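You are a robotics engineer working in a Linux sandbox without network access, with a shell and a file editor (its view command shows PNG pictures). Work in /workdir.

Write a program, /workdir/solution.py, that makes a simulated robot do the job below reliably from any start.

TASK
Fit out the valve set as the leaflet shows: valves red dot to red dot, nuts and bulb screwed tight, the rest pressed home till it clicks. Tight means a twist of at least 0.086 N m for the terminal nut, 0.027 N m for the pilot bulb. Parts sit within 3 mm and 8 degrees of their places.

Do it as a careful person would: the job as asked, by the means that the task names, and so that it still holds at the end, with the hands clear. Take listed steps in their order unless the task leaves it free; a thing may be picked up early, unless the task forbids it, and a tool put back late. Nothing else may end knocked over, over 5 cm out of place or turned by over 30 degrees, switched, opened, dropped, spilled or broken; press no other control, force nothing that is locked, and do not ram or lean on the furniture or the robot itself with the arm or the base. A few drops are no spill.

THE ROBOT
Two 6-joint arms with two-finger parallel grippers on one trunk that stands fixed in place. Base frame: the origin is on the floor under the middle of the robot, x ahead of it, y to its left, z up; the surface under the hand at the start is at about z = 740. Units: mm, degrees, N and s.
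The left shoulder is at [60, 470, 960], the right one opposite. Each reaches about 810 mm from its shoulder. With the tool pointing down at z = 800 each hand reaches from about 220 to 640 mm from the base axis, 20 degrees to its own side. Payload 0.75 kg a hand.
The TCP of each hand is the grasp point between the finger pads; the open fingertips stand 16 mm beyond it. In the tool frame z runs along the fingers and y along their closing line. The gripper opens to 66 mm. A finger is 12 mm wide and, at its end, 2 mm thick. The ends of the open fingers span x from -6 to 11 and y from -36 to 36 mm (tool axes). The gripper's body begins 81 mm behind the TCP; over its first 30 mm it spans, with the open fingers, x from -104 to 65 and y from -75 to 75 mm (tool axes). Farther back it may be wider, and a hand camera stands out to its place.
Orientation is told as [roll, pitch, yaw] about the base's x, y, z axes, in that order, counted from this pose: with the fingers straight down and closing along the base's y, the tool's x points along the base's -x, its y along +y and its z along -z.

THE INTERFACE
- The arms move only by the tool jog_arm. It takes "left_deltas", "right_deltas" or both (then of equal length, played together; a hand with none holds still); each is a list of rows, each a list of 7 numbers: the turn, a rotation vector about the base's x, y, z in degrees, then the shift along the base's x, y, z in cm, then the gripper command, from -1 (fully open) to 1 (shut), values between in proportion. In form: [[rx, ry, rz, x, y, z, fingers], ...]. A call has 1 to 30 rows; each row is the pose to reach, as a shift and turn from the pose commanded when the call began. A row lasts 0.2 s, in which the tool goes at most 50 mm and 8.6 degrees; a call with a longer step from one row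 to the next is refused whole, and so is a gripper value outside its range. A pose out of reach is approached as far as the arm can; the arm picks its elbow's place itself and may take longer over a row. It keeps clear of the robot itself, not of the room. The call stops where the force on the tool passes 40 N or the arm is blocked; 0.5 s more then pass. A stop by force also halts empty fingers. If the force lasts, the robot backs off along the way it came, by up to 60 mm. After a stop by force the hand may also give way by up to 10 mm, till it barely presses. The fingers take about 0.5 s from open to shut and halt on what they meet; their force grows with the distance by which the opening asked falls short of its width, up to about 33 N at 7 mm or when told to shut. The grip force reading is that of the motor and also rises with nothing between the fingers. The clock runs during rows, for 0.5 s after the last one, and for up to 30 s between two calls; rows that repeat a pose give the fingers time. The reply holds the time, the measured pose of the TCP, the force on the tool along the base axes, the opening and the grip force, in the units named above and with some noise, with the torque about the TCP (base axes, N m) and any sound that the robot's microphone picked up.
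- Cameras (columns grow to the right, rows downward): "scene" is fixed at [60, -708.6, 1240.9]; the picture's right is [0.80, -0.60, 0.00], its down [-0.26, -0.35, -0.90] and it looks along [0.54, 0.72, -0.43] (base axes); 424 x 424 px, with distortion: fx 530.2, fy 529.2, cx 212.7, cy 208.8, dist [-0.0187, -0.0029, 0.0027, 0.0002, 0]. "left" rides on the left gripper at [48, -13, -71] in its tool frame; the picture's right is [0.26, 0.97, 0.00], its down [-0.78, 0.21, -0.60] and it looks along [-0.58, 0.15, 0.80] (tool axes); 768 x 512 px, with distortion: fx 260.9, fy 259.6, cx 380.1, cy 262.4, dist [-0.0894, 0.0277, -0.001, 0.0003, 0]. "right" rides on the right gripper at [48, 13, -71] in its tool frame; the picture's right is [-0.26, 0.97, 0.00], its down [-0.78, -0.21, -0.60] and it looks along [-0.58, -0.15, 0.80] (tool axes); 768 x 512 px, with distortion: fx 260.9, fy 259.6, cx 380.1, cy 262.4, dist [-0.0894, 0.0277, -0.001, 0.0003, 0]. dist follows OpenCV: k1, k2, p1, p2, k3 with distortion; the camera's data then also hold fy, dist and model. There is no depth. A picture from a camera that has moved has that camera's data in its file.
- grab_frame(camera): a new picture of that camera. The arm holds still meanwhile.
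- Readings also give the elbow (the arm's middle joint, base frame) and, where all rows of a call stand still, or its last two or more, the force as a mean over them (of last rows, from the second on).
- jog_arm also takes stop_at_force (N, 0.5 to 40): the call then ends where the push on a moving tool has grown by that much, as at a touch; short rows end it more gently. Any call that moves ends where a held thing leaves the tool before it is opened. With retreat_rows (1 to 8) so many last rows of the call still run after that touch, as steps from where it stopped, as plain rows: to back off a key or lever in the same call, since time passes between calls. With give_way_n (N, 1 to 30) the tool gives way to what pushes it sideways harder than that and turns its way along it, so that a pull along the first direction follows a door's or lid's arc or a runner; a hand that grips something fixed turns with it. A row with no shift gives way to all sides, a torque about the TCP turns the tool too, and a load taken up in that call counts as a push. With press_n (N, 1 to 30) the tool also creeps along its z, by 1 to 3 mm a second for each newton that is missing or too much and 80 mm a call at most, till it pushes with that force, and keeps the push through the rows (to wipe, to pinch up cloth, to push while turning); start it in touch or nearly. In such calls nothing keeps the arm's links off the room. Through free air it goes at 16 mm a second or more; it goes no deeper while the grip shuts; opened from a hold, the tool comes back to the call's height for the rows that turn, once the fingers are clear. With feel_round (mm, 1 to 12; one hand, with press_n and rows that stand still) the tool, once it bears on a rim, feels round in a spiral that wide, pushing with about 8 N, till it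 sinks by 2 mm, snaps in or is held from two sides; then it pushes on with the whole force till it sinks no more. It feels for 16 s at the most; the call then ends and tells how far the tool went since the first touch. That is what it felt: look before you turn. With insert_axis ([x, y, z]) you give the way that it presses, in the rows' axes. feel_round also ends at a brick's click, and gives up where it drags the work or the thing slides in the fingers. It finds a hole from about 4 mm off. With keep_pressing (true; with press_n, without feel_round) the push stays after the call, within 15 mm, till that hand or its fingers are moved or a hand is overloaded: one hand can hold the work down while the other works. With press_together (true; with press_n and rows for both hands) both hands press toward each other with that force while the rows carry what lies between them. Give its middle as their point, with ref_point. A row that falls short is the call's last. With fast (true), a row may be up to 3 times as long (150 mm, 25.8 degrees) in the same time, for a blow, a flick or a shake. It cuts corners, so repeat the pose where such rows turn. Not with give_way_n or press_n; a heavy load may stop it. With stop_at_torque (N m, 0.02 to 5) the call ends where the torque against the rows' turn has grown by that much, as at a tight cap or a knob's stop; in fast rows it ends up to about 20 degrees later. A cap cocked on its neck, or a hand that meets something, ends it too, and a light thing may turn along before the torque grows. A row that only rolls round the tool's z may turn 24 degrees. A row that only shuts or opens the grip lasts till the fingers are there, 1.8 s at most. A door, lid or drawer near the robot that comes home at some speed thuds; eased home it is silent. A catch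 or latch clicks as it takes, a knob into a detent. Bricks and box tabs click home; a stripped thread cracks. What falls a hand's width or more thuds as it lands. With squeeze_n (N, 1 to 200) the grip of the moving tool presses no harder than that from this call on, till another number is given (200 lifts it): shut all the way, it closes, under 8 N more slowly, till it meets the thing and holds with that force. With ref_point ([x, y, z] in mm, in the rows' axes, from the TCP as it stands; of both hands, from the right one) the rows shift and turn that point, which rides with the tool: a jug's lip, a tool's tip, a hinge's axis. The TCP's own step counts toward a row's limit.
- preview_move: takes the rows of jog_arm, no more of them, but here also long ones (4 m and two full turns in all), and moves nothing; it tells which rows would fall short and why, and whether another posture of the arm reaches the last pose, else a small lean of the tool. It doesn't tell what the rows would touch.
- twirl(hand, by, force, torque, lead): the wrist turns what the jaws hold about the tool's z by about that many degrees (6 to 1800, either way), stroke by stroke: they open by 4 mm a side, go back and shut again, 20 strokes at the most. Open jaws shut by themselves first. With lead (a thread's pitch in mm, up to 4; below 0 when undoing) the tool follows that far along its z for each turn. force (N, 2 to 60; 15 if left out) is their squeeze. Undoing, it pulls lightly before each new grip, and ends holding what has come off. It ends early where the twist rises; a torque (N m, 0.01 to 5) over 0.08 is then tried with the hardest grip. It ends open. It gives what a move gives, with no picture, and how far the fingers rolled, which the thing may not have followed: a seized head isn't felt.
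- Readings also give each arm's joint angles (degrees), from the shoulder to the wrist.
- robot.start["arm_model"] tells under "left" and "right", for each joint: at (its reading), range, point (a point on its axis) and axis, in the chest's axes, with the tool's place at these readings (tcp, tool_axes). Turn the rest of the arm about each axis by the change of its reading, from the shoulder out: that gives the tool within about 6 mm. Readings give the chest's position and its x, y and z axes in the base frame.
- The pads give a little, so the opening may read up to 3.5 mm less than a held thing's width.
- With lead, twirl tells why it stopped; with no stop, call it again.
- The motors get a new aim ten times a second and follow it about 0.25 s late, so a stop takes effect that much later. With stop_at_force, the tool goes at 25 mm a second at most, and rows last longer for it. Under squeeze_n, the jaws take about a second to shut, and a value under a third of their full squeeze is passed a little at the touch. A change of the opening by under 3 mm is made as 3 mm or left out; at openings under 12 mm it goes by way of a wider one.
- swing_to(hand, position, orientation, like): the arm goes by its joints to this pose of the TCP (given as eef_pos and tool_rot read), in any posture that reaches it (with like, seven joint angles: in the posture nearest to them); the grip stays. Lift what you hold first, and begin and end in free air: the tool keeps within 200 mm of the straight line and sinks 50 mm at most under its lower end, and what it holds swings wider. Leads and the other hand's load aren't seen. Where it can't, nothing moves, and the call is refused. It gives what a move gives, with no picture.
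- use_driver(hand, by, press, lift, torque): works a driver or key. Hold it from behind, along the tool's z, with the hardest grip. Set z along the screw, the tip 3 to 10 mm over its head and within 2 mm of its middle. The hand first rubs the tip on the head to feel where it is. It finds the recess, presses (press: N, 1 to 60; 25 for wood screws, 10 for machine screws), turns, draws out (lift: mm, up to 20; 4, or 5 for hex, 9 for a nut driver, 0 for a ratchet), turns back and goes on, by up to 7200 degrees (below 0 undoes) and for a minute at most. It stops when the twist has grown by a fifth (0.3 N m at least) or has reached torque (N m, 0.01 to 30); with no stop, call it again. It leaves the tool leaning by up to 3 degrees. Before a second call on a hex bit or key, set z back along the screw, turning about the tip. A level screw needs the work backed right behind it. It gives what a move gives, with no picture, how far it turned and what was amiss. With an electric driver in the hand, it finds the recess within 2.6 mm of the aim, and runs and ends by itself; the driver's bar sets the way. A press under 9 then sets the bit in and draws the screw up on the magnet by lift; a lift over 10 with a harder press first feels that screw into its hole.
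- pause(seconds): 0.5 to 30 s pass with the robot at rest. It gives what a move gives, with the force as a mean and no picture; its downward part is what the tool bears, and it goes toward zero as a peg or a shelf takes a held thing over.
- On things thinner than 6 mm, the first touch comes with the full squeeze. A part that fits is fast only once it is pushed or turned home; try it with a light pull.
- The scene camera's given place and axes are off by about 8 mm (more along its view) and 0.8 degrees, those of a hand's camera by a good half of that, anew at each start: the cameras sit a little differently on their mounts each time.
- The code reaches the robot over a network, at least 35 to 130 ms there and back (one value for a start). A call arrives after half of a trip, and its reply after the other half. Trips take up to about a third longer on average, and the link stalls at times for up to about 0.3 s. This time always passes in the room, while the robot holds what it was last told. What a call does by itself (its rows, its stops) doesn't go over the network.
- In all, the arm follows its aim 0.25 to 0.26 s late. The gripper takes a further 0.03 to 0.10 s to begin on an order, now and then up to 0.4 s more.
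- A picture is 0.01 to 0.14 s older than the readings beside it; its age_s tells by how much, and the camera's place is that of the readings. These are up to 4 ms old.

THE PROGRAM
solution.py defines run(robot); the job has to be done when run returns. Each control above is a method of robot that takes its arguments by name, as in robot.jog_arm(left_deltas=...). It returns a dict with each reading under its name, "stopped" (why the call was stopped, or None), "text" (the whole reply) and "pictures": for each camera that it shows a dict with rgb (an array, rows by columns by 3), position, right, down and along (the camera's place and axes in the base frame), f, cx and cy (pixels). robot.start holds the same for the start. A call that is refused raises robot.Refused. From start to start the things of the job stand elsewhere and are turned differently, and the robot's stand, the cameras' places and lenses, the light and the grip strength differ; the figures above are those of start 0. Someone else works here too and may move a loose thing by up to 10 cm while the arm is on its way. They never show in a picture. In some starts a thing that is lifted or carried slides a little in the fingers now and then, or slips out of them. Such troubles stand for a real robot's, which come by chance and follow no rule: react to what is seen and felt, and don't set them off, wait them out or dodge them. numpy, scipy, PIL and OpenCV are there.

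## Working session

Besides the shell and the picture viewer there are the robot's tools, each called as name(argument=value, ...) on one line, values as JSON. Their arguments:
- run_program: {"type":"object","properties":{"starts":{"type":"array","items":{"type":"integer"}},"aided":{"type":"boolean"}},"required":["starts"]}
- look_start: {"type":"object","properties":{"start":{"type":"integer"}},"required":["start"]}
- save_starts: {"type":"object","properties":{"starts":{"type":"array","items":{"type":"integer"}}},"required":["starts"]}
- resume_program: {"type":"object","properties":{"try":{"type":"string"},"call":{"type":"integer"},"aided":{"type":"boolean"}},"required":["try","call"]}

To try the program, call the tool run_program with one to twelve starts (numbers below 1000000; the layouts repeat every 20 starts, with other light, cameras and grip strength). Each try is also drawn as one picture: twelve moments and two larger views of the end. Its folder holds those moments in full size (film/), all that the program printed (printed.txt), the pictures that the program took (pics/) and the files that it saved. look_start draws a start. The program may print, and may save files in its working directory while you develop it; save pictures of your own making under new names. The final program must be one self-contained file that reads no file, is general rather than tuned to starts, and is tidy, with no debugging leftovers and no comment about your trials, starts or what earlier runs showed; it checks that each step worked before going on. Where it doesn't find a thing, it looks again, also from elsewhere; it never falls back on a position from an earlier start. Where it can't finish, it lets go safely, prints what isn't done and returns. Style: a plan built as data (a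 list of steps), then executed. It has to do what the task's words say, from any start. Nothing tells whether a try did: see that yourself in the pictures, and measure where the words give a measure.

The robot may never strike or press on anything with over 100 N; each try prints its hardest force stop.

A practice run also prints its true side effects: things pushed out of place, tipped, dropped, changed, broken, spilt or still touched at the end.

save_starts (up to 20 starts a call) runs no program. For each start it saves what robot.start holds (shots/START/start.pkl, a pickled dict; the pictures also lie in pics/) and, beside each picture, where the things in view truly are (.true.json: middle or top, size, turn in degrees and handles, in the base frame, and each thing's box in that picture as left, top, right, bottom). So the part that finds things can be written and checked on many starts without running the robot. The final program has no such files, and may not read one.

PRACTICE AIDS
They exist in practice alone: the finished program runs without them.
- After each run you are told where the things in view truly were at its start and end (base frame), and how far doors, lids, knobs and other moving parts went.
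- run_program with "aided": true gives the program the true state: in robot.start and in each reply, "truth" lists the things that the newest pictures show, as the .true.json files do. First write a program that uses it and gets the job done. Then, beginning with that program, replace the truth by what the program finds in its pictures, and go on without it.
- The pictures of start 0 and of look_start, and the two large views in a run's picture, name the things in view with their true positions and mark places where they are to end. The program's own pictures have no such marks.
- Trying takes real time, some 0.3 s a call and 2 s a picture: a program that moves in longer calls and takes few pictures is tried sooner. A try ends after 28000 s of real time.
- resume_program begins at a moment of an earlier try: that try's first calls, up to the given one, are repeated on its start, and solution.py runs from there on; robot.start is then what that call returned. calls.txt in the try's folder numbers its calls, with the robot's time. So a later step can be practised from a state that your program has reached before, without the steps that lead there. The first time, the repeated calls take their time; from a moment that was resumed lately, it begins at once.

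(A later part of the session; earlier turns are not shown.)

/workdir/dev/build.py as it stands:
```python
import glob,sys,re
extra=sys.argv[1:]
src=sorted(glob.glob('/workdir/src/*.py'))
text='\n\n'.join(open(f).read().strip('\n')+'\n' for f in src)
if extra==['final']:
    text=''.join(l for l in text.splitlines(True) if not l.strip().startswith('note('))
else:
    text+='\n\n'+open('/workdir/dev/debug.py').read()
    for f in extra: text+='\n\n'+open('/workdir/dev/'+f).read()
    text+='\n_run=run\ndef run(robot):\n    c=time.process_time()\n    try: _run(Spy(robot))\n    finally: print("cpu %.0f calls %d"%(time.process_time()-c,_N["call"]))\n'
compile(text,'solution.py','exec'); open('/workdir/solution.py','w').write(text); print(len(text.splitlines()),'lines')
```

```bash
cd /workdir; python dev/build.py final; awk 'length>120' solution.py | wc -l; grep -n 'note(' solution.py; sed -n 1,560p solution.py
```

```text
2116 lines
0
"""Fits out the valve set in the leaflet's order.

PLAN, at the end of this file, lists the steps; Fitter carries them out. The hand cameras find
the case, the board, the rack and each part by fitting solid models to the edges in a picture.
Each part is picked up, seen in the fingers, lowered by feel and then pressed till it clicks
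or screwed till it is tight. After a trouble the part is looked for and the step begun again.
"""
import functools
import itertools
from dataclasses import dataclass, field, replace

import cv2
import numpy as np
from scipy.spatial import ConvexHull
from scipy.spatial.transform import Rotation

cv2.setNumThreads(1)

# ----------------------------------------------------------------------------------------
# Poses: 4 x 4 matrices in mm. A twist is (shift in mm, rotation vector in degrees).
# ----------------------------------------------------------------------------------------
RAD = np.pi / 180
UP = np.array([0.0, 0.0, 1.0])
TABLE = 740.0


def turn(vector):
    return cv2.Rodrigues(np.asarray(vector, float) * RAD)[0]


def turn_of(matrix):
    return Rotation.from_matrix(matrix).as_rotvec(degrees=True)


def rx(angle):
    return turn((angle, 0, 0))


def ry(angle):
    return turn((0, angle, 0))


def rz(angle):
    return turn((0, 0, angle))


def pose(place=(0, 0, 0), axes=None):
    result = np.eye(4)
    result[:3, 3] = place
    if axes is not None:
        result[:3, :3] = axes
    return result


def inverse(a):
    return pose(-a[:3, :3].T @ a[:3, 3], a[:3, :3].T)


def carry(a, points):
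    return np.asarray(points) @ a[:3, :3].T + a[:3, 3]


def twisted(a, twist):
    """The pose a, moved by a twist in its own axes."""
    return a @ pose(twist[:3], turn(twist[3:]))


def twist_between(a, b):
    step = inverse(a) @ b
    return np.r_[step[:3, 3], turn_of(step[:3, :3])]


def skew(v):
    return np.array([[0, -v[2], v[1]], [v[2], 0, -v[0]], [-v[1], v[0], 0]])


def adjoint(a):
    """Takes a twist in the frame a to the same motion told in a's parent frame."""
    axes = a[:3, :3]
    return np.block([[axes, skew(a[:3, 3]) @ axes * RAD], [np.zeros((3, 3)), axes]])


def shifted(a, shift):
    return pose(shift) @ a


def norm(v):
    return float(np.linalg.norm(v))


def unit(v):
    return v / np.maximum(np.linalg.norm(v, axis=-1, keepdims=True), 1e-9)


def wrap(angle, period=360.0):
    return (angle + period / 2) % period - period / 2


def heading(v):
    return np.arctan2(v[1], v[0]) / RAD


def angle_between(a, b):
    return np.arccos(np.clip(unit(a) @ unit(b), -1, 1)) / RAD


# ----------------------------------------------------------------------------------------
# Solid models: convex blocks and cones, with points along the edges that a camera can see
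# ----------------------------------------------------------------------------------------
FACES = 14


class Shape:
    def __init__(self):
        self.blocks, self.cones, self.edges, self.flanks, self.solids = [], [], [], [], []

    def _solid(self, middle, radius, colour):
        self.solids.append(np.r_[middle, radius, colour])
        return len(self.solids) - 1

    def _edge(self, points, tangents, owner, normals=0.0):
        """An edge that is given the normals of its two faces shows only where it is the outline."""
        count = len(points)
        self.edges.append(np.c_[points, np.broadcast_to(tangents, (count, 3)), np.full(count, owner),
                                np.arange(count), np.broadcast_to(normals, (count, 6))])

    def line(self, a, b, owner, gap=2.0, trim=0.0):
        a, b = np.asarray(a, float), np.asarray(b, float)
        length = norm(b - a)
        count = max(1, int((length - 2 * trim) / gap + 0.37))
        along = trim + (np.arange(count) + 0.5) / count * (length - 2 * trim)
        self._edge(a + np.outer(along, unit(b - a)), (b - a) / length * gap, owner)

    def hull(self, corners, colour):
        corners = np.asarray(corners, float)
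        planes = ConvexHull(corners).equations
        planes = planes[np.sort(np.unique(planes.round(4) + 0.0, axis=0, return_index=True)[1])][:FACES]
        middle = (corners.min(0) + corners.max(0)) / 2
        owner = self._solid(middle, np.linalg.norm(corners - middle, axis=1).max(), colour)
        self.blocks.append((owner, np.r_[planes, np.repeat(planes[:1], FACES - len(planes), 0)]))
        return owner

    def box(self, x, y, z, colour, rounded=0.0, gap=2.0, frame=None, foot=True):
        """A box between the given limits; its upright edges may be rounded."""
        frame = np.eye(4) if frame is None else frame
        ring = [(x[0], y[0]), (x[1], y[0]), (x[1], y[1]), (x[0], y[1])]
        owner = self.hull(carry(frame, [(*c, h) for c in ring for h in z]), colour)
        for a, b in zip(ring, ring[1:] + ring[:1]):
            for h in (z if foot else z[1:]):
                self.line(*carry(frame, [(*a, h), (*b, h)]), owner, gap, rounded + 0.3)
            if not rounded and z[1] - z[0] > 2.5:
                self.line(*carry(frame, [(*a, z[0]), (*a, z[1])]), owner, gap, 0.3)
        return self

    def lathe(self, frame, profile, colour, rims=None, gap=1.6, outline=True):
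        """A body turned about the frame's z from (radius, height) pairs; rims lists its sharp edges."""
        frame = pose((*frame, 0)) if len(frame) == 2 else frame
        axis, owners = frame[:3, 2], []
        for (r0, z0), (r1, z1) in zip(profile, profile[1:]):
            if z1 - z0 > 1e-6:
                foot = frame[:3, 3] + axis * z0
                owner = self._solid(foot + axis * (z1 - z0) / 2, np.hypot(max(r0, r1), (z1 - z0) / 2), colour)
                self.cones.append(np.r_[owner, foot, axis, z1 - z0, r0, r1])
                length = np.hypot(z1 - z0, r1 - r0)
                count = int(length / gap + 0.37) if outline and z1 - z0 > 0.9 else 0
                self.flanks += [(len(self.cones) - 1, (k + 0.5) / count, side, gap / length, k)
                                for k in range(count) for side in (-1, 1)]
            owners.append(len(self.solids) - 1 if z1 - z0 > 1e-6 else None)
        slopes = np.diff([(0, profile[0][1]), *profile, (0, profile[-1][1])], axis=0)
        for k, (radius, height) in enumerate(profile):
            owner = next(o for o in (owners[k - 1] if k else None, *owners[k:k + 1]) if o is not None)
            count = max(8, int(2 * np.pi * radius / gap + 0.37))
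            a = (np.arange(count) + 0.5) * 2 * np.pi / count
            points = np.c_[radius * np.cos(a), radius * np.sin(a), np.full(count, height)]
            tangents = np.c_[-np.sin(a), np.cos(a), 0 * a] * 2 * np.pi * radius / count
            normals = np.hstack([np.c_[dz * np.cos(a), dz * np.sin(a), 0 * a - dr] @ frame[:3, :3].T
                                 for dr, dz in slopes[k:k + 2]])
            if rims is None or k in rims:
                self._edge(carry(frame, points), tangents @ frame[:3, :3].T, owner)
            elif outline:
                self._edge(carry(frame, points), tangents @ frame[:3, :3].T, owner, normals)
        return self

    def disc(self, frame, radius, height, colour):
        return self.lathe(frame, [(radius, height - 0.3), (radius, height + 0.05)], colour, [1], outline=False)

    def done(self):
        self.solids = np.array(self.solids)
        self.block_ids = np.array([b[0] for b in self.blocks], int)
        self.blocks = np.array([b[1] for b in self.blocks]).reshape(-1, FACES, 4)
        self.cones = np.array(self.cones).reshape(-1, 10)
        self.edges = np.concatenate(self.edges + [np.zeros((0, 14))])
        self.flanks = np.array(self.flanks).reshape(-1, 5)
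        return self

    @staticmethod
    def joined(placed, edges=True):
        """One shape out of (shape, pose) pairs; starts tells where each one's solids begin."""
        whole, solids, cones = Shape(), 0, 0
        whole.block_ids, whole.starts = [], []
        for shape, at in placed:
            axes = at[:3, :3].T
            normals = shape.blocks[..., :3] @ axes
            whole.solids.append(np.c_[carry(at, shape.solids[:, :3]), shape.solids[:, 3:]])
            whole.blocks.append(np.concatenate([normals, (shape.blocks[..., 3] - normals @ at[:3, 3])[..., None]], 2))
            whole.block_ids.append(shape.block_ids + solids)
            whole.cones.append(np.c_[shape.cones[:, 0] + solids, carry(at, shape.cones[:, 1:4]),
                                     shape.cones[:, 4:7] @ axes, shape.cones[:, 7:]])
            rows = shape.edges if edges else shape.edges[:0]
            whole.edges.append(np.c_[carry(at, rows[:, :3]), rows[:, 3:6] @ axes, rows[:, 6] + solids, rows[:, 7],
                                     rows[:, 8:11] @ axes, rows[:, 11:] @ axes])
            whole.flanks.append(shape.flanks + [cones, 0, 0, 0, 0])
            whole.starts.append(solids)
            solids, cones = solids + len(shape.solids), cones + len(shape.cones)
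        for name in ('solids', 'blocks', 'block_ids', 'cones', 'edges', 'flanks'):
            setattr(whole, name, np.concatenate(getattr(whole, name)))
        return whole

    def distance(self, points, limit=25.0):
        """About how far the nearest of the points lies outside the shape, up to limit."""
        middle, radius = self.solids[:, :3], self.solids[:, 3] + limit
        near = ((middle + radius[:, None] > points.min(0)) & (middle - radius[:, None] < points.max(0))).all(1)
        result = limit
        planes = self.blocks[near[self.block_ids]]
        if len(planes):
            result = min(result, (planes[..., :3] @ points.T + planes[..., 3:]).max(1).min())
        cones = self.cones[near[self.cones[:, 0].astype(int)]]
        if len(cones):
            foot, axis, (height, r0, r1) = cones[:, 1:4], cones[:, 4:7], cones[:, 7:].T
            rise = points @ axis.T - (foot * axis).sum(1)
            square = (points ** 2).sum(1)[:, None] - 2 * points @ foot.T + (foot ** 2).sum(1) - rise ** 2
            out = np.sqrt(np.maximum(square, 0)) - r0 - (r1 - r0) * np.clip(rise / height, 0, 1)
            over = np.maximum(-rise, rise - height)
            result = min(result, np.where((out > 0) & (over > 0), np.hypot(out, over), np.maximum(out, over)).min())
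        return float(result)

    def contour(self, eye):
        """Rows of (point, tangent, solid, count along the edge): sharp edges and outlines seen from eye."""
        cone, (_, part, side, step, count) = self.cones[self.flanks[:, 0].astype(int)], self.flanks.T
        foot, axis, height, r0, r1 = cone[:, 1:4], cone[:, 4:7], cone[:, 7], cone[:, 8], cone[:, 9]
        rise = ((eye - foot) * axis).sum(1)
        across = eye - foot - rise[:, None] * axis
        cos = (r0 + (r1 - r0) / height * rise) / np.maximum(np.linalg.norm(across, axis=1), 1e-6)
        out = unit(across)
        out = out * cos[:, None] + np.cross(axis, out) * (side * np.sqrt(np.clip(1 - cos ** 2, 0, 1)))[:, None]
        slope = axis * height[:, None] + out * (r1 - r0)[:, None]
        tangent = slope * (step * (abs(cos) < 1))[:, None]
        edges, toward = self.edges[:, :8].copy(), eye - self.edges[:, :3]
        edges[(self.edges[:, 8:11] * toward).sum(1) * (self.edges[:, 11:] * toward).sum(1) > 0, 3:6] = 0
        return np.r_[edges, np.c_[foot + out * r0[:, None] + slope * part[:, None], tangent, cone[:, 0], count]]


class Sight:
    """Shapes placed in a camera's frame, for casting rays from the camera."""

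    def __init__(self, placed):
        whole = Shape.joined(placed, edges=False)
        self.first = whole.starts + [len(whole.solids)]
        self.solids, self.cones = whole.solids.astype('f4'), whole.cones[:, 1:]
        self.blocks = (whole.blocks * [1, 1, 1, -1]).astype('f4')
        self.rows = np.zeros(len(self.solids), int)
        self.rows[whole.block_ids] = np.arange(len(self.blocks))
        self.rows[whole.cones[:, 0].astype(int)] = -1 - np.arange(len(self.cones))

    def _hit_blocks(self, rays, planes):
        rate = np.einsum('nkj,nj->nk', planes[..., :3], rays)
        reach = planes[..., 3] / np.where(abs(rate) < 1e-7, 1e-7, rate)
        entry = np.where(rate <= -1e-7, reach, -1e6)
        face = entry.argmax(1)
        pick = np.arange(len(rays))
        near, far = entry[pick, face], np.where(rate > -1e-7, reach, 1e6).min(1)
        return np.where((near < far) & (near > 0), near, np.inf), planes[pick, face, :3]

    def _hit_cones(self, rays, cones):
        foot, axis, height, r0, r1 = cones[:, :3], cones[:, 3:6], cones[:, 6], cones[:, 7], cones[:, 8]
        rate, base, k = (rays * axis).sum(1), (foot * axis).sum(1), (r1 - r0) / height
        rate = np.where(abs(rate) < 1e-7, 1e-7, rate)
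        a = 1 - (1 + k * k) * rate ** 2
        a = np.where(abs(a) < 1e-9, 1e-9, a)
        b = -(rays * foot).sum(1) + rate * base - (r0 - k * base) * k * rate
        c = (foot * foot).sum(1) - base ** 2 - (r0 - k * base) ** 2
        square = b * b - a * c
        root = np.sqrt(np.maximum(square, 0))
        t = np.array([(-b - root) / a, (-b + root) / a, base / rate, (base + height) / rate])
        z = t[:2] * rate - base
        good = np.r_[(square > 0) & (z >= 0) & (z <= height), a * t[2:] ** 2 + 2 * b * t[2:] + c <= 0]
        t = np.where(good & (t > 0), t, np.inf)
        face, near = t.argmin(0), t.min(0)
        out = rays * np.minimum(near, 1e4)[:, None] - foot
        out = unit(unit(out - (out * axis).sum(1)[:, None] * axis) - k[:, None] * axis)
        return near, np.where((face < 2)[:, None], out, axis * (2 * face - 5)[:, None])

    def cast(self, rays):
        """For each unit ray: the distance to the first solid, its number (or -1) and its normal there."""
        rays = rays.astype('f4')
        middle, radius = self.solids[:, :3], self.solids[:, 3]
        clear = (middle ** 2).sum(1) - radius ** 2
        ray, solid = np.nonzero(rays @ middle.T > np.where(clear > 0, np.sqrt(abs(clear)), -1e6).astype('f4'))
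        row = self.rows[solid]
        block = row >= 0
        reach, normal = np.empty(len(ray)), np.empty((len(ray), 3))
        reach[block], normal[block] = self._hit_blocks(rays[ray[block]], self.blocks[row[block]])
        reach[~block], normal[~block] = self._hit_cones(rays[ray[~block]], self.cones[-1 - row[~block]])
        order = np.nonzero(np.isfinite(reach))[0]
        order = order[np.argsort(-reach[order])]
        distance, which, facing = np.full(len(rays), np.inf), np.full(len(rays), -1), np.zeros((len(rays), 3))
        distance[ray[order]], which[ray[order]], facing[ray[order]] = reach[order], solid[order], normal[order]
        return distance, which, facing

    def colours(self, which, facing, up):
        """The colours to be expected, lit from above; a bench of middle tone lies behind all."""
        lit = self.solids[which, 4:7] * (0.62 + 0.38 * np.clip(facing @ up, -0.4, 1))[:, None]
        return np.where((which >= 0)[:, None], lit, BENCH[:3])


# ----------------------------------------------------------------------------------------
# Pictures, and fitting a shape's pose to the edges in a picture
# ----------------------------------------------------------------------------------------
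class Picture:
    def __init__(self, data):
        self.rgb = np.ascontiguousarray(data['rgb'])
        self.image = cv2.GaussianBlur(self.rgb.astype('f4'), (0, 0), 0.6)
        self.focus = np.array([data['f'], data.get('fy', data['f'])], float)
        self.centre = np.array([data['cx'], data['cy']], float)
        self.lens = np.array(data.get('dist', np.zeros(5)), float)
        self.size = np.array(self.rgb.shape[1::-1])
        u, _, v = np.linalg.svd(np.array([data['right'], data['down'], data['along']], float).T)
        self.told = pose(data['position'], u @ v)
        self._maps = None

    def project(self, points):
        depth = np.maximum(points[..., 2], 1e-3)
        x, y = np.clip(points[..., 0] / depth, -9, 9), np.clip(points[..., 1] / depth, -9, 9)
        k1, k2, p1, p2, k3 = self.lens
        r = x * x + y * y
        near = np.minimum(r, 5)
        scale = 1 + near * (k1 + near * (k2 + near * k3))
        bent = np.stack([x * scale + 2 * p1 * x * y + p2 * (r + 2 * x * x),
                         y * scale + 2 * p2 * x * y + p1 * (r + 2 * y * y)], -1)
        return bent * self.focus + self.centre

    def rays(self, pixels):
        matrix = np.array([[self.focus[0], 0, self.centre[0]], [0, self.focus[1], self.centre[1]], [0, 0, 1]])
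        flat = cv2.undistortPointsIter(np.array(pixels, float).reshape(-1, 1, 2), matrix, self.lens,
                                       None, None, (cv2.TERM_CRITERIA_COUNT, 12, 0))[:, 0]
        return unit(np.c_[flat, np.ones(len(flat))])

    def shows(self, pixels, margin=4):
        return ((pixels > margin) & (pixels < self.size - 1 - margin)).all(-1)

    def sample(self, pixels):
        pixels = pixels.astype('f4')
        return cv2.remap(self.image, pixels[..., 0], pixels[..., 1], cv2.INTER_LINEAR,
                         borderMode=cv2.BORDER_REPLICATE)

    def edge_maps(self):
        """At half size, for 8 directions: how clear an edge across that direction is, spread out a little."""
        if self._maps is None:
            small = cv2.resize(self.image, None, fx=0.5, fy=0.5, interpolation=cv2.INTER_AREA)
            small = np.log(small + 25)
            gx, gy = (cv2.Sobel(small, cv2.CV_32F, *d, scale=0.25) for d in ((1, 0), (0, 1)))
            xx, yy, xy = (cv2.transform(g, np.ones((1, 3), 'f4')) for g in (gx * gx, gy * gy, gx * gy))
            power = xx + yy + 1e-9
            strength = power / (power + 0.05)
            maps = []
            for a in np.arange(8) * np.pi / 8:
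                c, s = float(np.cos(a)), float(np.sin(a))
                fitting = np.square(np.square((xx * (c * c) + yy * (s * s) + xy * (2 * c * s)) / power))
                clear = cv2.GaussianBlur(cv2.dilate(strength * fitting, np.ones((2, 2), 'u1')), (0, 0), 0.9)
                maps.append(clear - cv2.blur(clear, (15, 15)) * 0.8)
            self._maps = np.array(maps)
        return self._maps


class Outline:
    """The edge points of a shape that the camera should see, with the colours expected on both sides."""

    def __init__(self, picture, shape, at, others, up, spacing=4.0, margin=4):
        self.picture, self.at = picture, at
        rows = shape.contour(inverse(at)[:3, 3])
        points, tangents = carry(at, rows[:, :3]), rows[:, 3:6] @ at[:3, :3].T
        pixels = picture.project(points)
        along = (picture.project(points + 0.05 * tangents) - pixels) * 20
        step = np.linalg.norm(along, axis=1)
        steep = np.linalg.norm(np.cross(unit(tangents), unit(points)), axis=1) > 0.2
        stride = np.clip(np.round(spacing / np.maximum(step, 1e-3)), 1, 9)
        index = np.nonzero((points[:, 2] > 10) & picture.shows(pixels, margin) & steep
                           & (rows[:, 7] % stride == stride // 2))[0]
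        points, tangents, count = points[index], tangents[index], len(index)
        distance = np.linalg.norm(points, axis=1)
        aside = unit(np.cross(points, tangents)) * (1.3 * distance / picture.focus[0])[:, None]
        sight = Sight([(shape, at)] + others)
        reach, which, facing = sight.cast(unit(np.r_[points - aside, points + aside]))
        colours = sight.colours(which, facing, up).reshape(2, count, 3)
        steady = np.where(which >= 0, sight.solids[which, 7], BENCH[3]).reshape(2, count).min(0)
        reach, which, facing = reach.reshape(2, count), which.reshape(2, count), facing.reshape(2, count, 3)
        own = (which >= 0) & (which < sight.first[1])
        slack = 1.0 + 0.03 * distance
        touching = own & (abs(reach - distance) < np.where(which == rows[index, 6], 3 * slack, slack))
        covered = ~own & (reach < distance - slack)
        crease = (facing[0] * facing[1]).sum(1) < 0.85
        jump = abs(np.minimum(reach[0], 1e4) - np.minimum(reach[1], 1e4)) > 3 * slack
        differ = abs(colours[0] - colours[1]).max(1) > 12
        keep = touching.any(0) & ~covered.any(0) & (crease | jump | differ)
        index = index[keep]
        self.points, self.pixels, self.count = rows[index, :3], pixels[index], len(index)
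        normal = unit(along[index][:, ::-1] * [-1, 1])
        toward = picture.project(points[keep] + aside[keep]) - self.pixels
        self.normal = normal * np.sign((normal * toward).sum(1))[:, None]
        colours = colours[:, keep]
        change = (colours[1] - colours[0]) / (colours.mean((0, 2))[:, None] + 25)
        self.change = unit(change)
        contrast = np.linalg.norm(change, axis=1)
        self.sure = np.clip((contrast - 0.25) / 0.35, 0, 1) * steady[keep]
        self.weight = np.clip(0.35 + contrast, 0, 1)

    def motion(self):
        """How each point's pixel moves with a twist of the shape: count x 2 x 6."""
        points = carry(self.at, self.points)
        moves = [np.broadcast_to(axis, points.shape) for axis in self.at[:3, :3].T]
        moves += [np.cross(axis, points - self.at[:3, 3]) * RAD for axis in self.at[:3, :3].T]
        moved = self.picture.project(points + 0.01 * np.array(moves))
        return ((moved - self.pixels) * 100).transpose(1, 2, 0)

    def edges(self, span):
        """Along each normal, within span pixels: the places of the edges found and their clearness."""
        offsets = np.arange(-span - 2, span + 3)
        line = self.pixels[:, None] + offsets[None, :, None] * self.normal[:, None]
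        side = (self.normal[:, ::-1] * [-1, 1])[:, None]
        profile = (self.picture.sample(line + 0.8 * side) + self.picture.sample(line - 0.8 * side)) / 2
        change = profile[:, 2:] - profile[:, :-2]
        size = np.linalg.norm(change, axis=2)
        agreeing = np.maximum(np.einsum('nkj,nj->nk', change, self.change), 0)
        value = self.sure[:, None] * agreeing + (1 - self.sure[:, None]) * size
        before, here, after = value[:, :-2], value[:, 1:-1], value[:, 2:]
        peak = (here > before) & (here >= after)
        place = offsets[2:-2] + 0.5 * (before - after) / np.minimum(before - 2 * here + after, -1e-6) * peak
        relative = here / (profile[:, 2:-2].mean(2) + 25)
        return place, peak * relative ** 2 / (relative ** 2 + 0.16 ** 2) * np.minimum(1, 0.7 + 0.6 * relative)


@dataclass
class Fit:
    at: np.ndarray
    information: np.ndarray
    support: float
    count: int
    score: float
    outline: Outline = None

    def noise(self):
        return np.linalg.inv(self.information + 1e-4 * np.eye(6)) + np.diag([0.08] * 3 + [0.04] * 3) ** 2


def search(picture, shape, at, spread, others, up, tries, keep=3):
    """Coarse search round a pose; the columns of spread are twists of one standard deviation."""
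    outline = Outline(picture, shape, at, others, up, spacing=6.0)
    if outline.count < 12:
        return []
    random = np.random.default_rng(0)
    use = np.sort(random.permutation(outline.count)[:260])
    maps = picture.edge_maps()
    motion = (outline.motion()[use] @ spread / 2).astype('f4')
    start = (outline.pixels[use] / 2 + 0.75).astype('f4')
    plane = np.round(np.arctan2(*outline.normal[use].T[::-1]) / np.pi * 8).astype(int) % 8
    weight = (outline.weight[use] / outline.weight[use].sum()).astype('f4')
    height, width = maps.shape[1:]

    def merit(steps):
        steps = steps.astype('f4')
        x = np.clip(start[:, 0] + steps @ motion[:, 0].T, 0, width - 1).astype(int)
        y = np.clip(start[:, 1] + steps @ motion[:, 1].T, 0, height - 1).astype(int)
        return maps.ravel()[(plane * height + y) * width + x] @ weight - 0.004 * (steps ** 2).sum(1)

    rates, basis = np.linalg.eigh(np.einsum('nij,nik->jk', motion, motion) / len(use))
    rates = np.sqrt(np.maximum(rates, 1e-9))
    steps = random.normal(size=(2 * tries, len(rates))) * np.where(np.arange(len(rates)) >= len(rates) - 2, 1.3, 0.6)
    steps = np.r_[steps @ basis.T, np.zeros((1, len(rates)))]
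    values = merit(steps)
    for pixels, parents in ((1.8, 24), (1.3, 16), (0.9, 12), (0.6, 8)):
        best, order = [], np.argsort(-values)[:tries // 2]
        spots = steps[order] @ basis * rates
        free = np.ones(len(order), bool)
        while free.any() and len(best) < parents:
            k = free.argmax()
            best.append(order[k])
            free &= np.linalg.norm(spots - spots[k], axis=1) > 1.6
        brood = random.normal(size=(len(best), tries // 2 // len(best), len(rates))) * np.minimum(pixels / rates, 0.7)
        brood[:, 0] = 0
        steps = steps[best][:, None] + brood @ basis.T
        values = merit(steps.reshape(-1, len(rates)))
        winners = values.reshape(len(best), -1).argmax(1)
        steps, values = steps[np.arange(len(best)), winners], values.reshape(len(best), -1).max(1)
    order = np.argsort(-values)[:keep]
    return [twisted(at, spread @ steps[k]) for k in order if values[k] > 0.8 * values.max() or k == order[0]]


def refine(picture, shape, at, prior, spread, others, up, rounds=((6, 2.5), (3, 1.0))):
    """Pulls a pose onto the edges; it is held toward prior by spread, and moves only within spread."""
    fit = Fit(at, np.zeros((6, 6)), 0.0, 0, 0.0)
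    for span, width in rounds:
        outline = Outline(picture, shape, at, others, up)
        if outline.count < 8:
            return Fit(at, np.zeros((6, 6)), 0.0, outline.count, 0.0)
        place, clear = outline.edges(span)
        full = np.einsum('ni,nij->nj', outline.normal, outline.motion())
        slope = full @ spread
        before = np.linalg.lstsq(spread, twist_between(prior, at), rcond=None)[0]
        step, rows = np.zeros(spread.shape[1]), np.arange(outline.count)
        share = min(1.0, (40 / outline.count) ** 0.6)
        for sigma in np.geomspace(width, 0.8, 6):
            likely = clear * np.exp(-0.5 * ((place - (slope @ step)[:, None]) / sigma) ** 2)
            best = likely.argmax(1)
            found, value = place[rows, best], likely[rows, best]
            trust = outline.weight * value * value / (likely.sum(1) + 0.08)
            weight = trust * share / (0.5 * sigma) ** 2
            step = np.linalg.solve((slope.T * weight) @ slope + np.eye(len(step)), (slope.T * weight) @ found - before)
        at = twisted(at, spread @ step)
        support = float(value @ outline.weight / outline.weight.sum())
        score = float((value - 0.2) @ outline.weight) * share - 0.25 * float((before + step) @ (before + step))
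        fit = Fit(at, (full.T * weight) @ full, support, outline.count, score, outline)
    return fit


def locate(picture, shape, prior, spread, others, up, tries=500):
    starts = [prior] + search(picture, shape, prior, spread, others, up, tries)
    fits = [refine(picture, shape, at, prior, spread, others, up, ((6, 2.5),)) for at in starts]
    return refine(picture, shape, max(fits, key=lambda f: f.score).at, prior, spread, others, up, ((3, 1.2),))


# ----------------------------------------------------------------------------------------
# The things of the job. Each one's frame lies in the middle of its underside, z up.
# A colour is red, green, blue and how far it can be relied on.
# ----------------------------------------------------------------------------------------
BENCH, BEECH, WALNUT = (155, 120, 92, 0.5), (198, 148, 98, 1), (75, 40, 28, 0.6)
MAROON, BLACK, CHARCOAL, HOLE = (78, 46, 43, 0.6), (38, 37, 39, 0.8), (28, 27, 30, 1), (12, 12, 12, 1)
NICKEL, BRASS, COPPER, MIRROR = (185, 180, 175, 0.8), (200, 150, 55, 0.7), (175, 80, 42, 0.8), (130, 110, 90, 0)
CHINA, IVORY, OPAL, BAKELITE = (205, 195, 185, 1), (205, 190, 165, 1), (220, 208, 200, 0.5), (50, 42, 38, 0.8)
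RED, ORANGE, BLUE = (215, 60, 55, 1), (215, 100, 50, 1), (70, 90, 170, 0.8)
GREEN, YELLOW, CRIMSON = (50, 115, 65, 1), (185, 155, 55, 1), (150, 45, 45, 1)

PANEL = 52.3
VALVE_PINS = ((-8, -2), (8, -2), (0, 9), (0, -9))


def around(middle, half):
    return middle - half, middle + half


def case_shape():
    shape, sockets = Shape(), PANEL + 13
    shape.box((-154, 154), (-99, 99), (0, 12), WALNUT, gap=12, rounded=3)
    shape.hull(list(itertools.product((-147, 147), (-92, 92), (12, PANEL - 3))), WALNUT)
    shape.box((-145.1, 145.1), (-90.4, 90.4), (PANEL - 3, PANEL), MAROON, gap=6, rounded=3, foot=False)
    for place in itertools.product((-140, 140), (-84.4, 84.4)):
        shape.disc(place, 2.6, PANEL + 0.5, NICKEL)
    for x in (-108, -36, 36, 108):
        shape.box(around(x, 19.1), (37.8, 79.9), (PANEL, sockets), BLACK, rounded=3, gap=3)
        for dx, dy in VALVE_PINS:
            shape.disc((x + dx, 62.3 + dy), 4.03, sockets, NICKEL)
```

```bash
cd /workdir; sed -n 560,960p solution.py
```

```text
            shape.disc((x + dx, 62.3 + dy), 4.03, sockets, NICKEL)
        shape.disc((x, 42.5), 2.9, sockets, RED)
    for x in (-120, -74, -28, 78):
        shape.box(around(x, 8.15), around(2, 17.15), (PANEL, sockets), BLACK, rounded=2, gap=3)
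        for y in around(2, 9):
            shape.disc((x, y), 4.03, sockets, NICKEL)
    for x in around(26, 16.5):
        shape.box(around(x, 3), around(2, 6.56), (PANEL, PANEL + 3.7), BRASS)
        for y in around(2, 7.93):
            shape.box(around(x, 3), around(y, 1.37), (PANEL, PANEL + 10), BRASS)
    shape.lathe((124, 2), [(11.1, PANEL), (11.1, PANEL + 2.6)], CHINA)
    shape.lathe((124, 2), [(8.45, PANEL + 2.6), (8.45, PANEL + 12.7)], BRASS)
    for place, top in (((-115, -58), 21.5), ((-57, -58), 21.5), ((-4, -60), 13.75), ((34, -60), 13.75)):
        shape.lathe(place, [(8.05, PANEL), (8.05, PANEL + 1.9)], NICKEL, [1])
        shape.lathe(place, [(2.9, PANEL + 1.9), (2.9, PANEL + top - 2), (2.06, PANEL + top)], BRASS, [0, 2])
    for place in ((80, -60), (126, -60)):
        shape.lathe(place, [(8, PANEL), (8, PANEL + 11.6)], BRASS)
        shape.lathe(place, [(2.48, PANEL + 11.6), (2.48, PANEL + 21.8), (1.6, PANEL + 22.8)], BRASS, [2])
    return shape.done()


def board_shape():
    shape = Shape().box((-59.7, 59.9), (-121.9, 126.8), (0, 8), BEECH, gap=4)
    shape.lathe((34, -19), [(11.05, 8), (11.05, 17.4)], BEECH, [1])
    for side in (-1, 1):
        shape.box(around(32.1 + side * 7.5, 4.45), around(31, 23), (8, 21.3), BEECH, gap=4)
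        shape.box(around(-25.9, 20), around(30.9 + side * 7.75, 1.95), (8, 10.6), BEECH, gap=4, foot=False)
        for y in around(-19, 9):
            shape.box(around(-26 + side * 14, 4.75), around(y, 2.9), (8, 15.6), BEECH, gap=4, foot=False)
    return shape.done()


def rack_shape():
    shape = Shape().box((-63.1, 57.1), (-125.1, 125.1), (0, 8), BEECH, gap=6)
    for x in ((-63.1, -38.9), (-27.2, 14), (35.7, 57.1)):
        shape.box(x, (-125.1, 125.1), (8, 18.8), BEECH, gap=4, foot=False)
    return shape.done()


def resistor_shape():
    shape, frame = Shape(), pose((0, 0, 6), ry(90))
    shape.lathe(frame, [(6.08, -13.9), (6.08, 13.9)], ORANGE, [])
    for ends in ((-21.1, -13.9), (13.9, 21.1)):
        shape.lathe(frame, [(5.95, z) for z in ends], NICKEL)
    return shape.done()


def bulb_shape():
    dome = [(8 * np.cos(a * RAD), 25.5 + 6 * np.sin(a * RAD)) for a in (0, 22, 45, 68, 85)]
    shape = Shape().lathe((0, 0), [(3.9, 0), (5.1, 1.3), (5.1, 12.5)], BRASS, [])
    return shape.lathe((0, 0), [(4.9, 12.5), (8, 16.1)] + dome, OPAL, []).done()


def strap_shape():
    shape, across = Shape(), (-6.05, 6.05)
    shape.box((-10.2, 10.2), across, (7.7, 9.1), COPPER, foot=False)
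    for side in (-1, 1):
        shape.lathe((23 * side, 0), [(8.05, 0.8), (8.05, 1.6)], COPPER, [1], outline=False)
        shape.disc((23 * side, 0), 2.78, 1.6, (90, 65, 45, 0.3))
        shape.box(around(15.2 * side, 5), across, (0.8, 1.6), COPPER, foot=False)
        slope = ((10.2, 1.6), (8.7, 0.8), (10.2, 9.1), (8.7, 7.7))
        riser = shape.hull([(side * x, y, z) for x, z in slope for y in across], COPPER)
        for y in across:
            shape.line((10.2 * side, y, 1.6), (10.2 * side, y, 9.1), riser)
    return shape.done()


def nut_shape():
    return Shape().lathe((0, 0), [(9.35, 0), (9.35, 11.25)], BRASS).disc((0, 0), 2.68, 11.25, HOLE).done()


def knob_shape():
    return Shape().lathe((0, 0), [(10.4, 0), (10.4, 13.85), (8.05, 17.2)], IVORY).done()


def wheel_shape():
    profile = [(24.25, 0), (24.25, 0.5), (14, 4.5), (14.1, 4.5), (14.15, 16.1), (12.45, 19.5)]
    return Shape().lathe((0, 0), profile, BLACK, [1, 5]).done()


def condenser_shape():
    shape = Shape().box((-8, 8), (-17, 17), (12.8, 44.9), IVORY, rounded=2)
    shape.box((-8.1, 8.1), (-17.1, 17.1), (33.3, 36.45), BLACK, rounded=2)
    for y in (-9, 9):
        shape.lathe((0, y), [(2, 0), (2, 12.8)], NICKEL, [0])
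    return shape.done()


def coil_shape(colour):
    shape, frame = Shape(), pose((0, 0, 52), ry(90))
    shape.lathe(frame, [(25, -6.9), (25, 6.9)], colour)
    shape.lathe(frame, [(13.2, -7), (13.2, 7)], BAKELITE, outline=False)
    shape.box((-7, 7), (-15.6, 15.6), (12.2, 29.1), BAKELITE)
    for y in (-9, 9):
        shape.lathe((0, y), [(2, 0), (2, 12.2)], NICKEL, [0])
    return shape.done()


def valve_shape(colour):
    shape = Shape().lathe((0, 0), [(14.5, 12), (14.5, 36.5)], MIRROR)
    shape.lathe((0, 0), [(14.4, 36.5), (14.85, 43.6), (18.85, 56.15), (20.05, 69.2), (15.35, 79.4), (10.8, 83.4)],
                colour, [])
    shape.lathe((0, 0), [(2, 83.4), (1, 87)], colour, [], outline=False)
    shape.disc(pose((0, -10.47, 83.5), rx(23.5)), 2.77, 0.3, RED).disc(pose((0, -14.5, 23.1), rx(90)), 2.74, 0.1, RED)
    for place in VALVE_PINS:
        shape.lathe(place, [(1.8, 0), (1.8, 12)], NICKEL, [0])
    return shape.done()


def finger_corners(side, width):
    """In the tool's frame: the corners of a finger's inner face, and those of its back."""
    inner = [(x, side * (width / 2 + 0.1 * (16.2 - z)), z)
             for x, z in ((7.93, 16.45), (-1.98, 16.55), (-29.44, -59), (18.64, -59), (18.64, -38))]
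    back = [(x, side * (width / 2 + y), z)
            for x, y, z in ((7.93, 1.8, 16.45), (-1.98, 1.8, 16.55), (-29.44, 25, -59), (19.72, 25, -59),
                            (19.72, 28.7, -44))]
    return np.array(inner), np.array(back)


def jaws_shape(width):
    shape = Shape()
    for side in (-1, 1):
        inner, back = finger_corners(side, width)
        finger = shape.hull(np.r_[inner, back], CHARCOAL)
        for a, b, part, gap, trim in ((inner[1], inner[2], 0.85, 1, 1.5), (back[0], back[4], 0.85, 1, 1.5),
                                      (inner[0], inner[1], 1, 1, 1), (inner[0], inner[4], 0.8, 2, 1)):
            shape.line(a, a + part * (b - a), finger, gap, trim)
        shape.lathe(pose((16.26, side * width / 2, -49.04), rx(-90 * side)), [(10.49, 7.5), (10.49, 26.19)],
                    CHARCOAL, [1], gap=0.7, outline=False)
        shape.hull([(x, side * (width / 2 + y), z) for x in (-17, 21) for y in (8, 26) for z in (-59, -75)], CHARCOAL)
    return shape.done()


# ----------------------------------------------------------------------------------------
# The arms, as their readings tell them
# ----------------------------------------------------------------------------------------
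DOWN = np.diag([-1.0, 1.0, -1.0])
UPPER_ARM, FOREARM, HAND = np.array([59.55, 0, 300]), 300.0, 199.75
CAMERA = np.array([48.1, -12.7, -70.8])                      # on the left gripper, in the tool's frame
JOINT_RANGE = np.array([[-165, -100, 10, -165, -100, -160], [165, 69.5, 172, 165, 120, 162]])
STIFFNESS = np.array([75, 260, 260, 75, 80, 11]) * RAD       # N m for a degree between aim and joint


class Trouble(Exception):
    """A step did not go as it should."""


class BadGrip(Trouble):
    """The part cannot be fitted the way it is held."""


SETBACKS = (Trouble, ValueError, cv2.error)                  # also a fit that breaks down on a poor picture


def rolled_near(q, near, limit):
    """A straight wrist lets the forearm's roll stand in for the hand's: keeps it within limit of that in near."""
    excess = q[3] - np.clip(q[3], near[3] - limit, near[3] + limit)
    return q + np.array([0, 0, 0, -excess, 0, excess]) * (abs(q[4]) < 8)


class Arm:
    def __init__(self, robot, side, sounds):
        self.robot, self.side, self.sounds = robot, side, sounds
        self.sign = 1 if side == 'left' else -1
        self.shoulder = np.array([60.0, 470.0 * self.sign, 960.0])
        self.senses = np.array([-1, 1, 1, -1, 1, -1]) if side == 'left' else np.ones(6)
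        self.read(robot.start)
        seen = inverse(self.told) @ Picture(robot.start['pictures'][side]).told
        self.mount = self.told_mount = pose(CAMERA * [1, self.sign, 1], seen[:3, :3])
        self.aim, self.offsets = self.joints, []
        self.fingers, self.held = 1 - self.width / 33, None

    def chain(self, q):
        """The tool's pose at these joint angles, with each joint's axis and a point on it."""
        upper = rz(q[0]) @ ry(q[1])
        fore = upper @ ry(q[2])
        rolled = fore @ rz(q[3])
        axes = rolled @ ry(q[4]) @ rz(q[5])
        elbow = self.shoulder + upper @ UPPER_ARM
        wrist = elbow + fore[:, 2] * FOREARM
        return (pose(wrist + axes[:, 2] * HAND, axes),
                np.array([UP, upper[:, 1], upper[:, 1], fore[:, 2], rolled[:, 1], axes[:, 2]]),
                np.array([self.shoulder, self.shoulder, elbow, wrist, wrist, wrist]))

    def forward(self, q):
        return self.chain(q)[0]

    def jacobian(self, q, point):
        """The shift of a point on the tool and the tool's turn (base axes) for a degree of each joint."""
        _, axes, pivots = self.chain(q)
        return np.c_[np.cross(axes, point - pivots) * RAD, axes].T

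    def stretch(self, tool):
        return norm(tool[:3, 3] - HAND * tool[:3, 2] - self.shoulder)

    def solve(self, tool, near):
        """The joint angles for a pose, elbow up, with the wrist posture that is nearer to near."""
        wrist = tool[:3, 3] - HAND * tool[:3, 2] - self.shoulder
        upper, length = norm(UPPER_ARM), norm(wrist)
        crank = np.arctan2(UPPER_ARM[0], UPPER_ARM[2]) / RAD
        cosines = [(upper ** 2 + length ** 2 - FOREARM ** 2) / (2 * upper * length),
                   (length ** 2 - upper ** 2 - FOREARM ** 2) / (2 * upper * FOREARM)]
        lift, bend = np.arccos(np.clip(cosines, -1, 1)) / RAD
        q = np.array([heading(wrist), angle_between(wrist, UP) - lift - crank, bend + crank, 0, 0, 0])
        rest = (rz(q[0]) @ ry(q[1] + q[2])).T @ tool[:3, :3]
        q[3:] = heading(rest[:, 2]), angle_between(rest[:, 2], UP), heading((-rest[2, 0], rest[2, 1]))
        both = wrap(np.array([q, q * [1, 1, 1, 1, -1, 1] + [0, 0, 0, 180, 0, 180]]))
        return both[abs(both - near).sum(1).argmin()]

    def read(self, reply):
        get = lambda name: np.array(reply[f'{self.side}_{name}'], float)
        self.joints = get('joint angles')[[0, 1, 3, 4, 5, 6]] * self.senses
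        self.width, self.force = float(get('grip_width')), get('ft_force')
        self.torque = get('wrist_torque')
        self.settle_reading(pose(get('eef_pos'),
                                 Rotation.from_euler('xyz', get('tool_rot'), degrees=True).as_matrix() @ DOWN))

    def settle_reading(self, told):
        """Brings the rounded joint angles into line with the told pose."""
        own = self.forward(self.joints)
        slope = self.jacobian(self.joints, own[:3, 3])
        miss = np.r_[told[:3, 3] - own[:3, 3], turn_of(told[:3, :3] @ own[:3, :3].T)]
        self.joints = self.joints + np.linalg.solve(slope.T @ slope + 0.5 * np.eye(6), slope.T @ miss)
        self.told = self.forward(self.joints)

    def listen(self, reply):
        self.sounds += [line for line in reply.get('text', '').lower().splitlines() if line.startswith('heard')]
        return reply

    def take_picture(self):
        """A picture tells the arm's pose more finely than a reply does, but with a steady offset."""
        picture = Picture(self.listen(self.robot.grab_frame(camera=self.side))['pictures'][self.side])
        tool = picture.told @ inverse(self.told_mount)
        self.offsets.append((self.told - tool)[:3, 3])
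        self.settle_reading(shifted(tool, np.median(self.offsets, axis=0)))
        return picture

    def order(self, control, aim, **arguments):
        """Gives an order that ends at aim and takes in the reply; returns why the arm stopped, if it did."""
        try:
            reply = self.listen(control(**arguments))
        except self.robot.Refused as refusal:
            raise Trouble(f'the {self.side} arm refused a move: {refusal}') from refusal
        self.read(reply)
        self.aim = self.joints - self.lag(self.joints, 0) if reply['stopped'] else rolled_near(aim, self.joints, 4)
        if self.held and self.width < 0.55 * self.held.kind.width:
            part, self.held = self.held, None
            raise Trouble(f'the {part.name} has left the fingers')
        return reply['stopped']

    def send(self, aims, **options):
        """Plays one row for each set of joint aims; returns why the arm stopped, if it did."""
        for first in range(0, len(aims), 30):
            start, rows = self.forward(self.aim), []
            for aim in aims[first:first + 30]:
                tool = self.forward(aim)
                rows.append([*turn_of(tool[:3, :3] @ start[:3, :3].T).tolist(),
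                             *((tool - start)[:3, 3] / 10).tolist(), float(self.fingers)])
            stopped = self.order(self.robot.jog_arm, aim, **{self.side + '_deltas': rows}, **options)
            if stopped:
                return stopped

    def swing(self, q):
        """Goes by the joints, which also makes the aim known exactly; where that is refused, goes by rows."""
        aim = q - self.lag(q, np.sign(q - self.joints) * (abs(q - self.joints) > 2))
        tool = self.forward(aim)
        angles = Rotation.from_matrix(tool[:3, :3] @ DOWN).as_euler('xyz', degrees=True)
        try:
            return self.order(self.robot.swing_to, aim, hand=self.side, position=tool[:3, 3].tolist(),
                              orientation=angles.tolist(), like=np.insert(aim * self.senses, 2, 0).tolist())
        except Trouble as trouble:
            if not trouble.__cause__:
                raise
        return self.trace(np.linspace(self.joints, q, 2 + int(abs(q - self.joints).max() / 4))[1:])

    def lag(self, q, way):
        """Where the joints come to rest, counted from their aim, after moving that way (-1, 0 or 1)."""
        tool = self.forward(q)
        lever = norm((carry(tool, (0, 0, -100)) - self.shoulder)[:2]) / 500
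        sag = np.array([0, 1.22 * lever, 0.57, 0, 0.03, 0])
        return sag - way * np.array([0.27, 0.32 + 0.45 * lever, 0.33, 0.08, 0.08, 0.22])

    def trace(self, path, push=0.0, rest=2):
        """Moves the joints themselves along a path, aiming beyond it by what they will trail; may push down."""
        ends = [self.lag(self.joints, way) for way in (1, -1)]
        way = np.clip((ends[1] + ends[0] - 2 * (self.joints - self.aim)) / (ends[1] - ends[0]), -1, 1)
        before, aims = self.joints, []
        for q in path:
            share = np.clip((q - before) / 0.15, -1, 1)
            way = way + abs(share) * (np.sign(share) - way)
            before = np.where(abs(share) == 1, q, before)
            aims.append(q - self.lag(q, way) + self.yielding(q, (0, 0, 0), -push * UP))
        return self.send(self.spaced(aims) + aims[-1:] * rest)

    def spaced(self, aims):
        """The same way in steps that are short enough for a row."""
        result, ahead = [self.aim], list(aims)[::-1]
        while ahead:
            step = twist_between(self.forward(result[-1]), self.forward(ahead[-1]))
            if norm(step[:3]) < 42 and norm(step[3:]) < 7.8:
                result.append(ahead.pop())
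            else:
                ahead.append((result[-1] + ahead[-1]) / 2)
        return result[1:]

    def yielding(self, q, point, force):
        """How far beyond q the joints are to aim for that point of the tool to exert this force."""
        return force @ self.jacobian(q, carry(self.forward(q), point))[:3] / RAD / 1000 / STIFFNESS

    def bear_down(self, q, point, force):
        aim = q - self.lag(q, np.array([0, 1, 0, 0, 0, 0])) + self.yielding(q, point, force)
        return self.send(self.spaced([(self.aim + aim) / 2, aim, aim]))

    def relax(self):
        """Aims the joints at where they are, so that the hand stays put when it lets go."""
        aim = self.joints - self.lag(self.joints, 0)
        return self.send(self.spaced([(self.aim + aim) / 2, aim]))

    def twist_about(self, point):
        """The torque on the tool about the upright through a point, in N m."""
        return self.torque[2] + np.cross(self.told[:3, 3] - point, self.force)[2] / 1000

    def open(self, width, **options):
        self.fingers = float(np.clip(1 - width / 33, -1, 1))
        return self.send([self.aim], **options)


# ----------------------------------------------------------------------------------------
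# Where things truly are. One Kalman filter holds the arms' reading errors and the places
# of the case, the board and the rack; each part rides on one of these or on a hand.
# ----------------------------------------------------------------------------------------
ARM_DOUBT = np.r_[0.5, 0.5, 0.5, 1.5, 1.5, 3.5, [3.0] * 3, [1.0] * 3, [0.3] * 3, [0.3] * 3, [0.12] * 3]
LOCAL = slice(15, 21)
# How far a hand camera may sit from its told place, in its own axes: in all, and from the nearest of the shifts.
MOUNT_DOUBTS = ((3.5, 3.5, 7, 0.4, 0.4, 0.4), (2, 2, 3, 0.3, 0.3, 0.3))
MOUNT_SHIFTS = list(itertools.product((-6, 0, 6), (-6, 0, 6), range(-21, 22, 7)))


@dataclass(eq=False)
class Thing:
    name: str
    shape: Shape
    parent: object = None
    at: np.ndarray = field(default_factory=pose)
    kind: object = None
    home: bool = False                  # clicked in or screwed tight
    stuck: bool = False                 # in its socket, but it would not go home
    lost: bool = False                  # not where it is thought to be
    searches: int = 0
    mirages: list = field(default_factory=list)     # places where it seemed to be, but was not


def sweep(picture, camera, shape, at, radius, yaws, pitch=1.4, keep=6):
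    """Slides and turns a shape over the table in a view from straight above; the likeliest (merit, pose) pairs."""
    middle, size = at[:3, 3], norm(shape.solids[:, :3].max(0) - shape.solids[:, :3].min(0)) / 2 + 40
    count = 2 * int((radius + size + 30) / pitch)
    view = pose(camera[:3, 3], np.diag([1.0, -1.0, -1.0]))
    focus = (camera[2, 3] - middle[2]) / pitch
    centre = count / 2 - carry(inverse(view), middle)[:2] / pitch
    rays = np.dstack([(np.indices((count, count)).T - centre) / focus, np.ones((count, count))]).astype('f4')
    pixels = picture.project(rays @ (view[:3, :3].T @ camera[:3, :3]).astype('f4'))
    top = Picture(dict(rgb=picture.sample(pixels).astype('u1'), f=focus, cx=centre[0], cy=centre[1],
                       position=view[:3, 3], right=view[:3, 0], down=view[:3, 1], along=view[:3, 2]))
    maps = top.edge_maps() * picture.shows(pixels, 8)[::2, ::2]
    steps = np.arange(-radius, radius + 1, 2.2 * pitch, dtype='f4')
    found = []
    for yaw in yaws:
        turned = pose(middle, rz(yaw) @ at[:3, :3])
        outline = Outline(top, shape, inverse(view) @ turned, [], -UP, spacing=5.0)
        use = np.arange(0, outline.count, outline.count // 200 + 1)
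        scale = focus / 2 / carry(outline.at, outline.points[use])[:, 2:]
        x, y = (np.clip(outline.pixels[use, k, None] / 2 + 0.25 + sign * scale * steps, 0, count // 2 - 1).astype(int)
                for k, sign in ((0, 1), (1, -1)))
        plane = np.round(np.arctan2(*outline.normal[use].T[::-1]) / np.pi * 8).astype(int) % 8
        merit = np.zeros((len(steps), len(steps)), 'f4')
        for k, weight in enumerate(outline.weight[use] / outline.weight[use].sum()):
            merit += weight * maps[plane[k]][y[k]][:, x[k]]
        peaks = np.argwhere(merit == cv2.dilate(merit, np.ones((5, 5), 'u1')))
        for row, column in peaks[np.argsort(-merit[tuple(peaks.T)])[:keep]]:
            found.append((merit[row, column], shifted(turned, (steps[column], steps[row], 0))))
    return sorted(found, key=lambda pair: -pair[0])[:keep]


class World:
    def __init__(self, robot, stands, parts):
        self.stands, self.parts, self.sounds = stands, parts, []
        self.arms = {side: Arm(robot, side, self.sounds) for side in ('left', 'right')}
        self.slots, self.last_look, doubts = {}, {}, []
        for owner in [*self.arms.values(), *stands.values()]:
            doubt = ARM_DOUBT if isinstance(owner, Arm) else [100, 100, 0.5, 30]
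            self.slots[owner] = np.arange(len(doubts), len(doubts) + len(doubt))
            doubts += list(doubt)
        self.state, self.variance = np.zeros(len(doubts)), np.diag(np.square(doubts))
        self.mount_fits = {arm: [] for arm in self.arms.values()}
        for side, arm in self.arms.items():
            self.calibrate(arm, Picture(robot.start['pictures'][side]))

    def clicked(self):
        return any('snap' in sound or 'click' in sound for sound in self.sounds)
```

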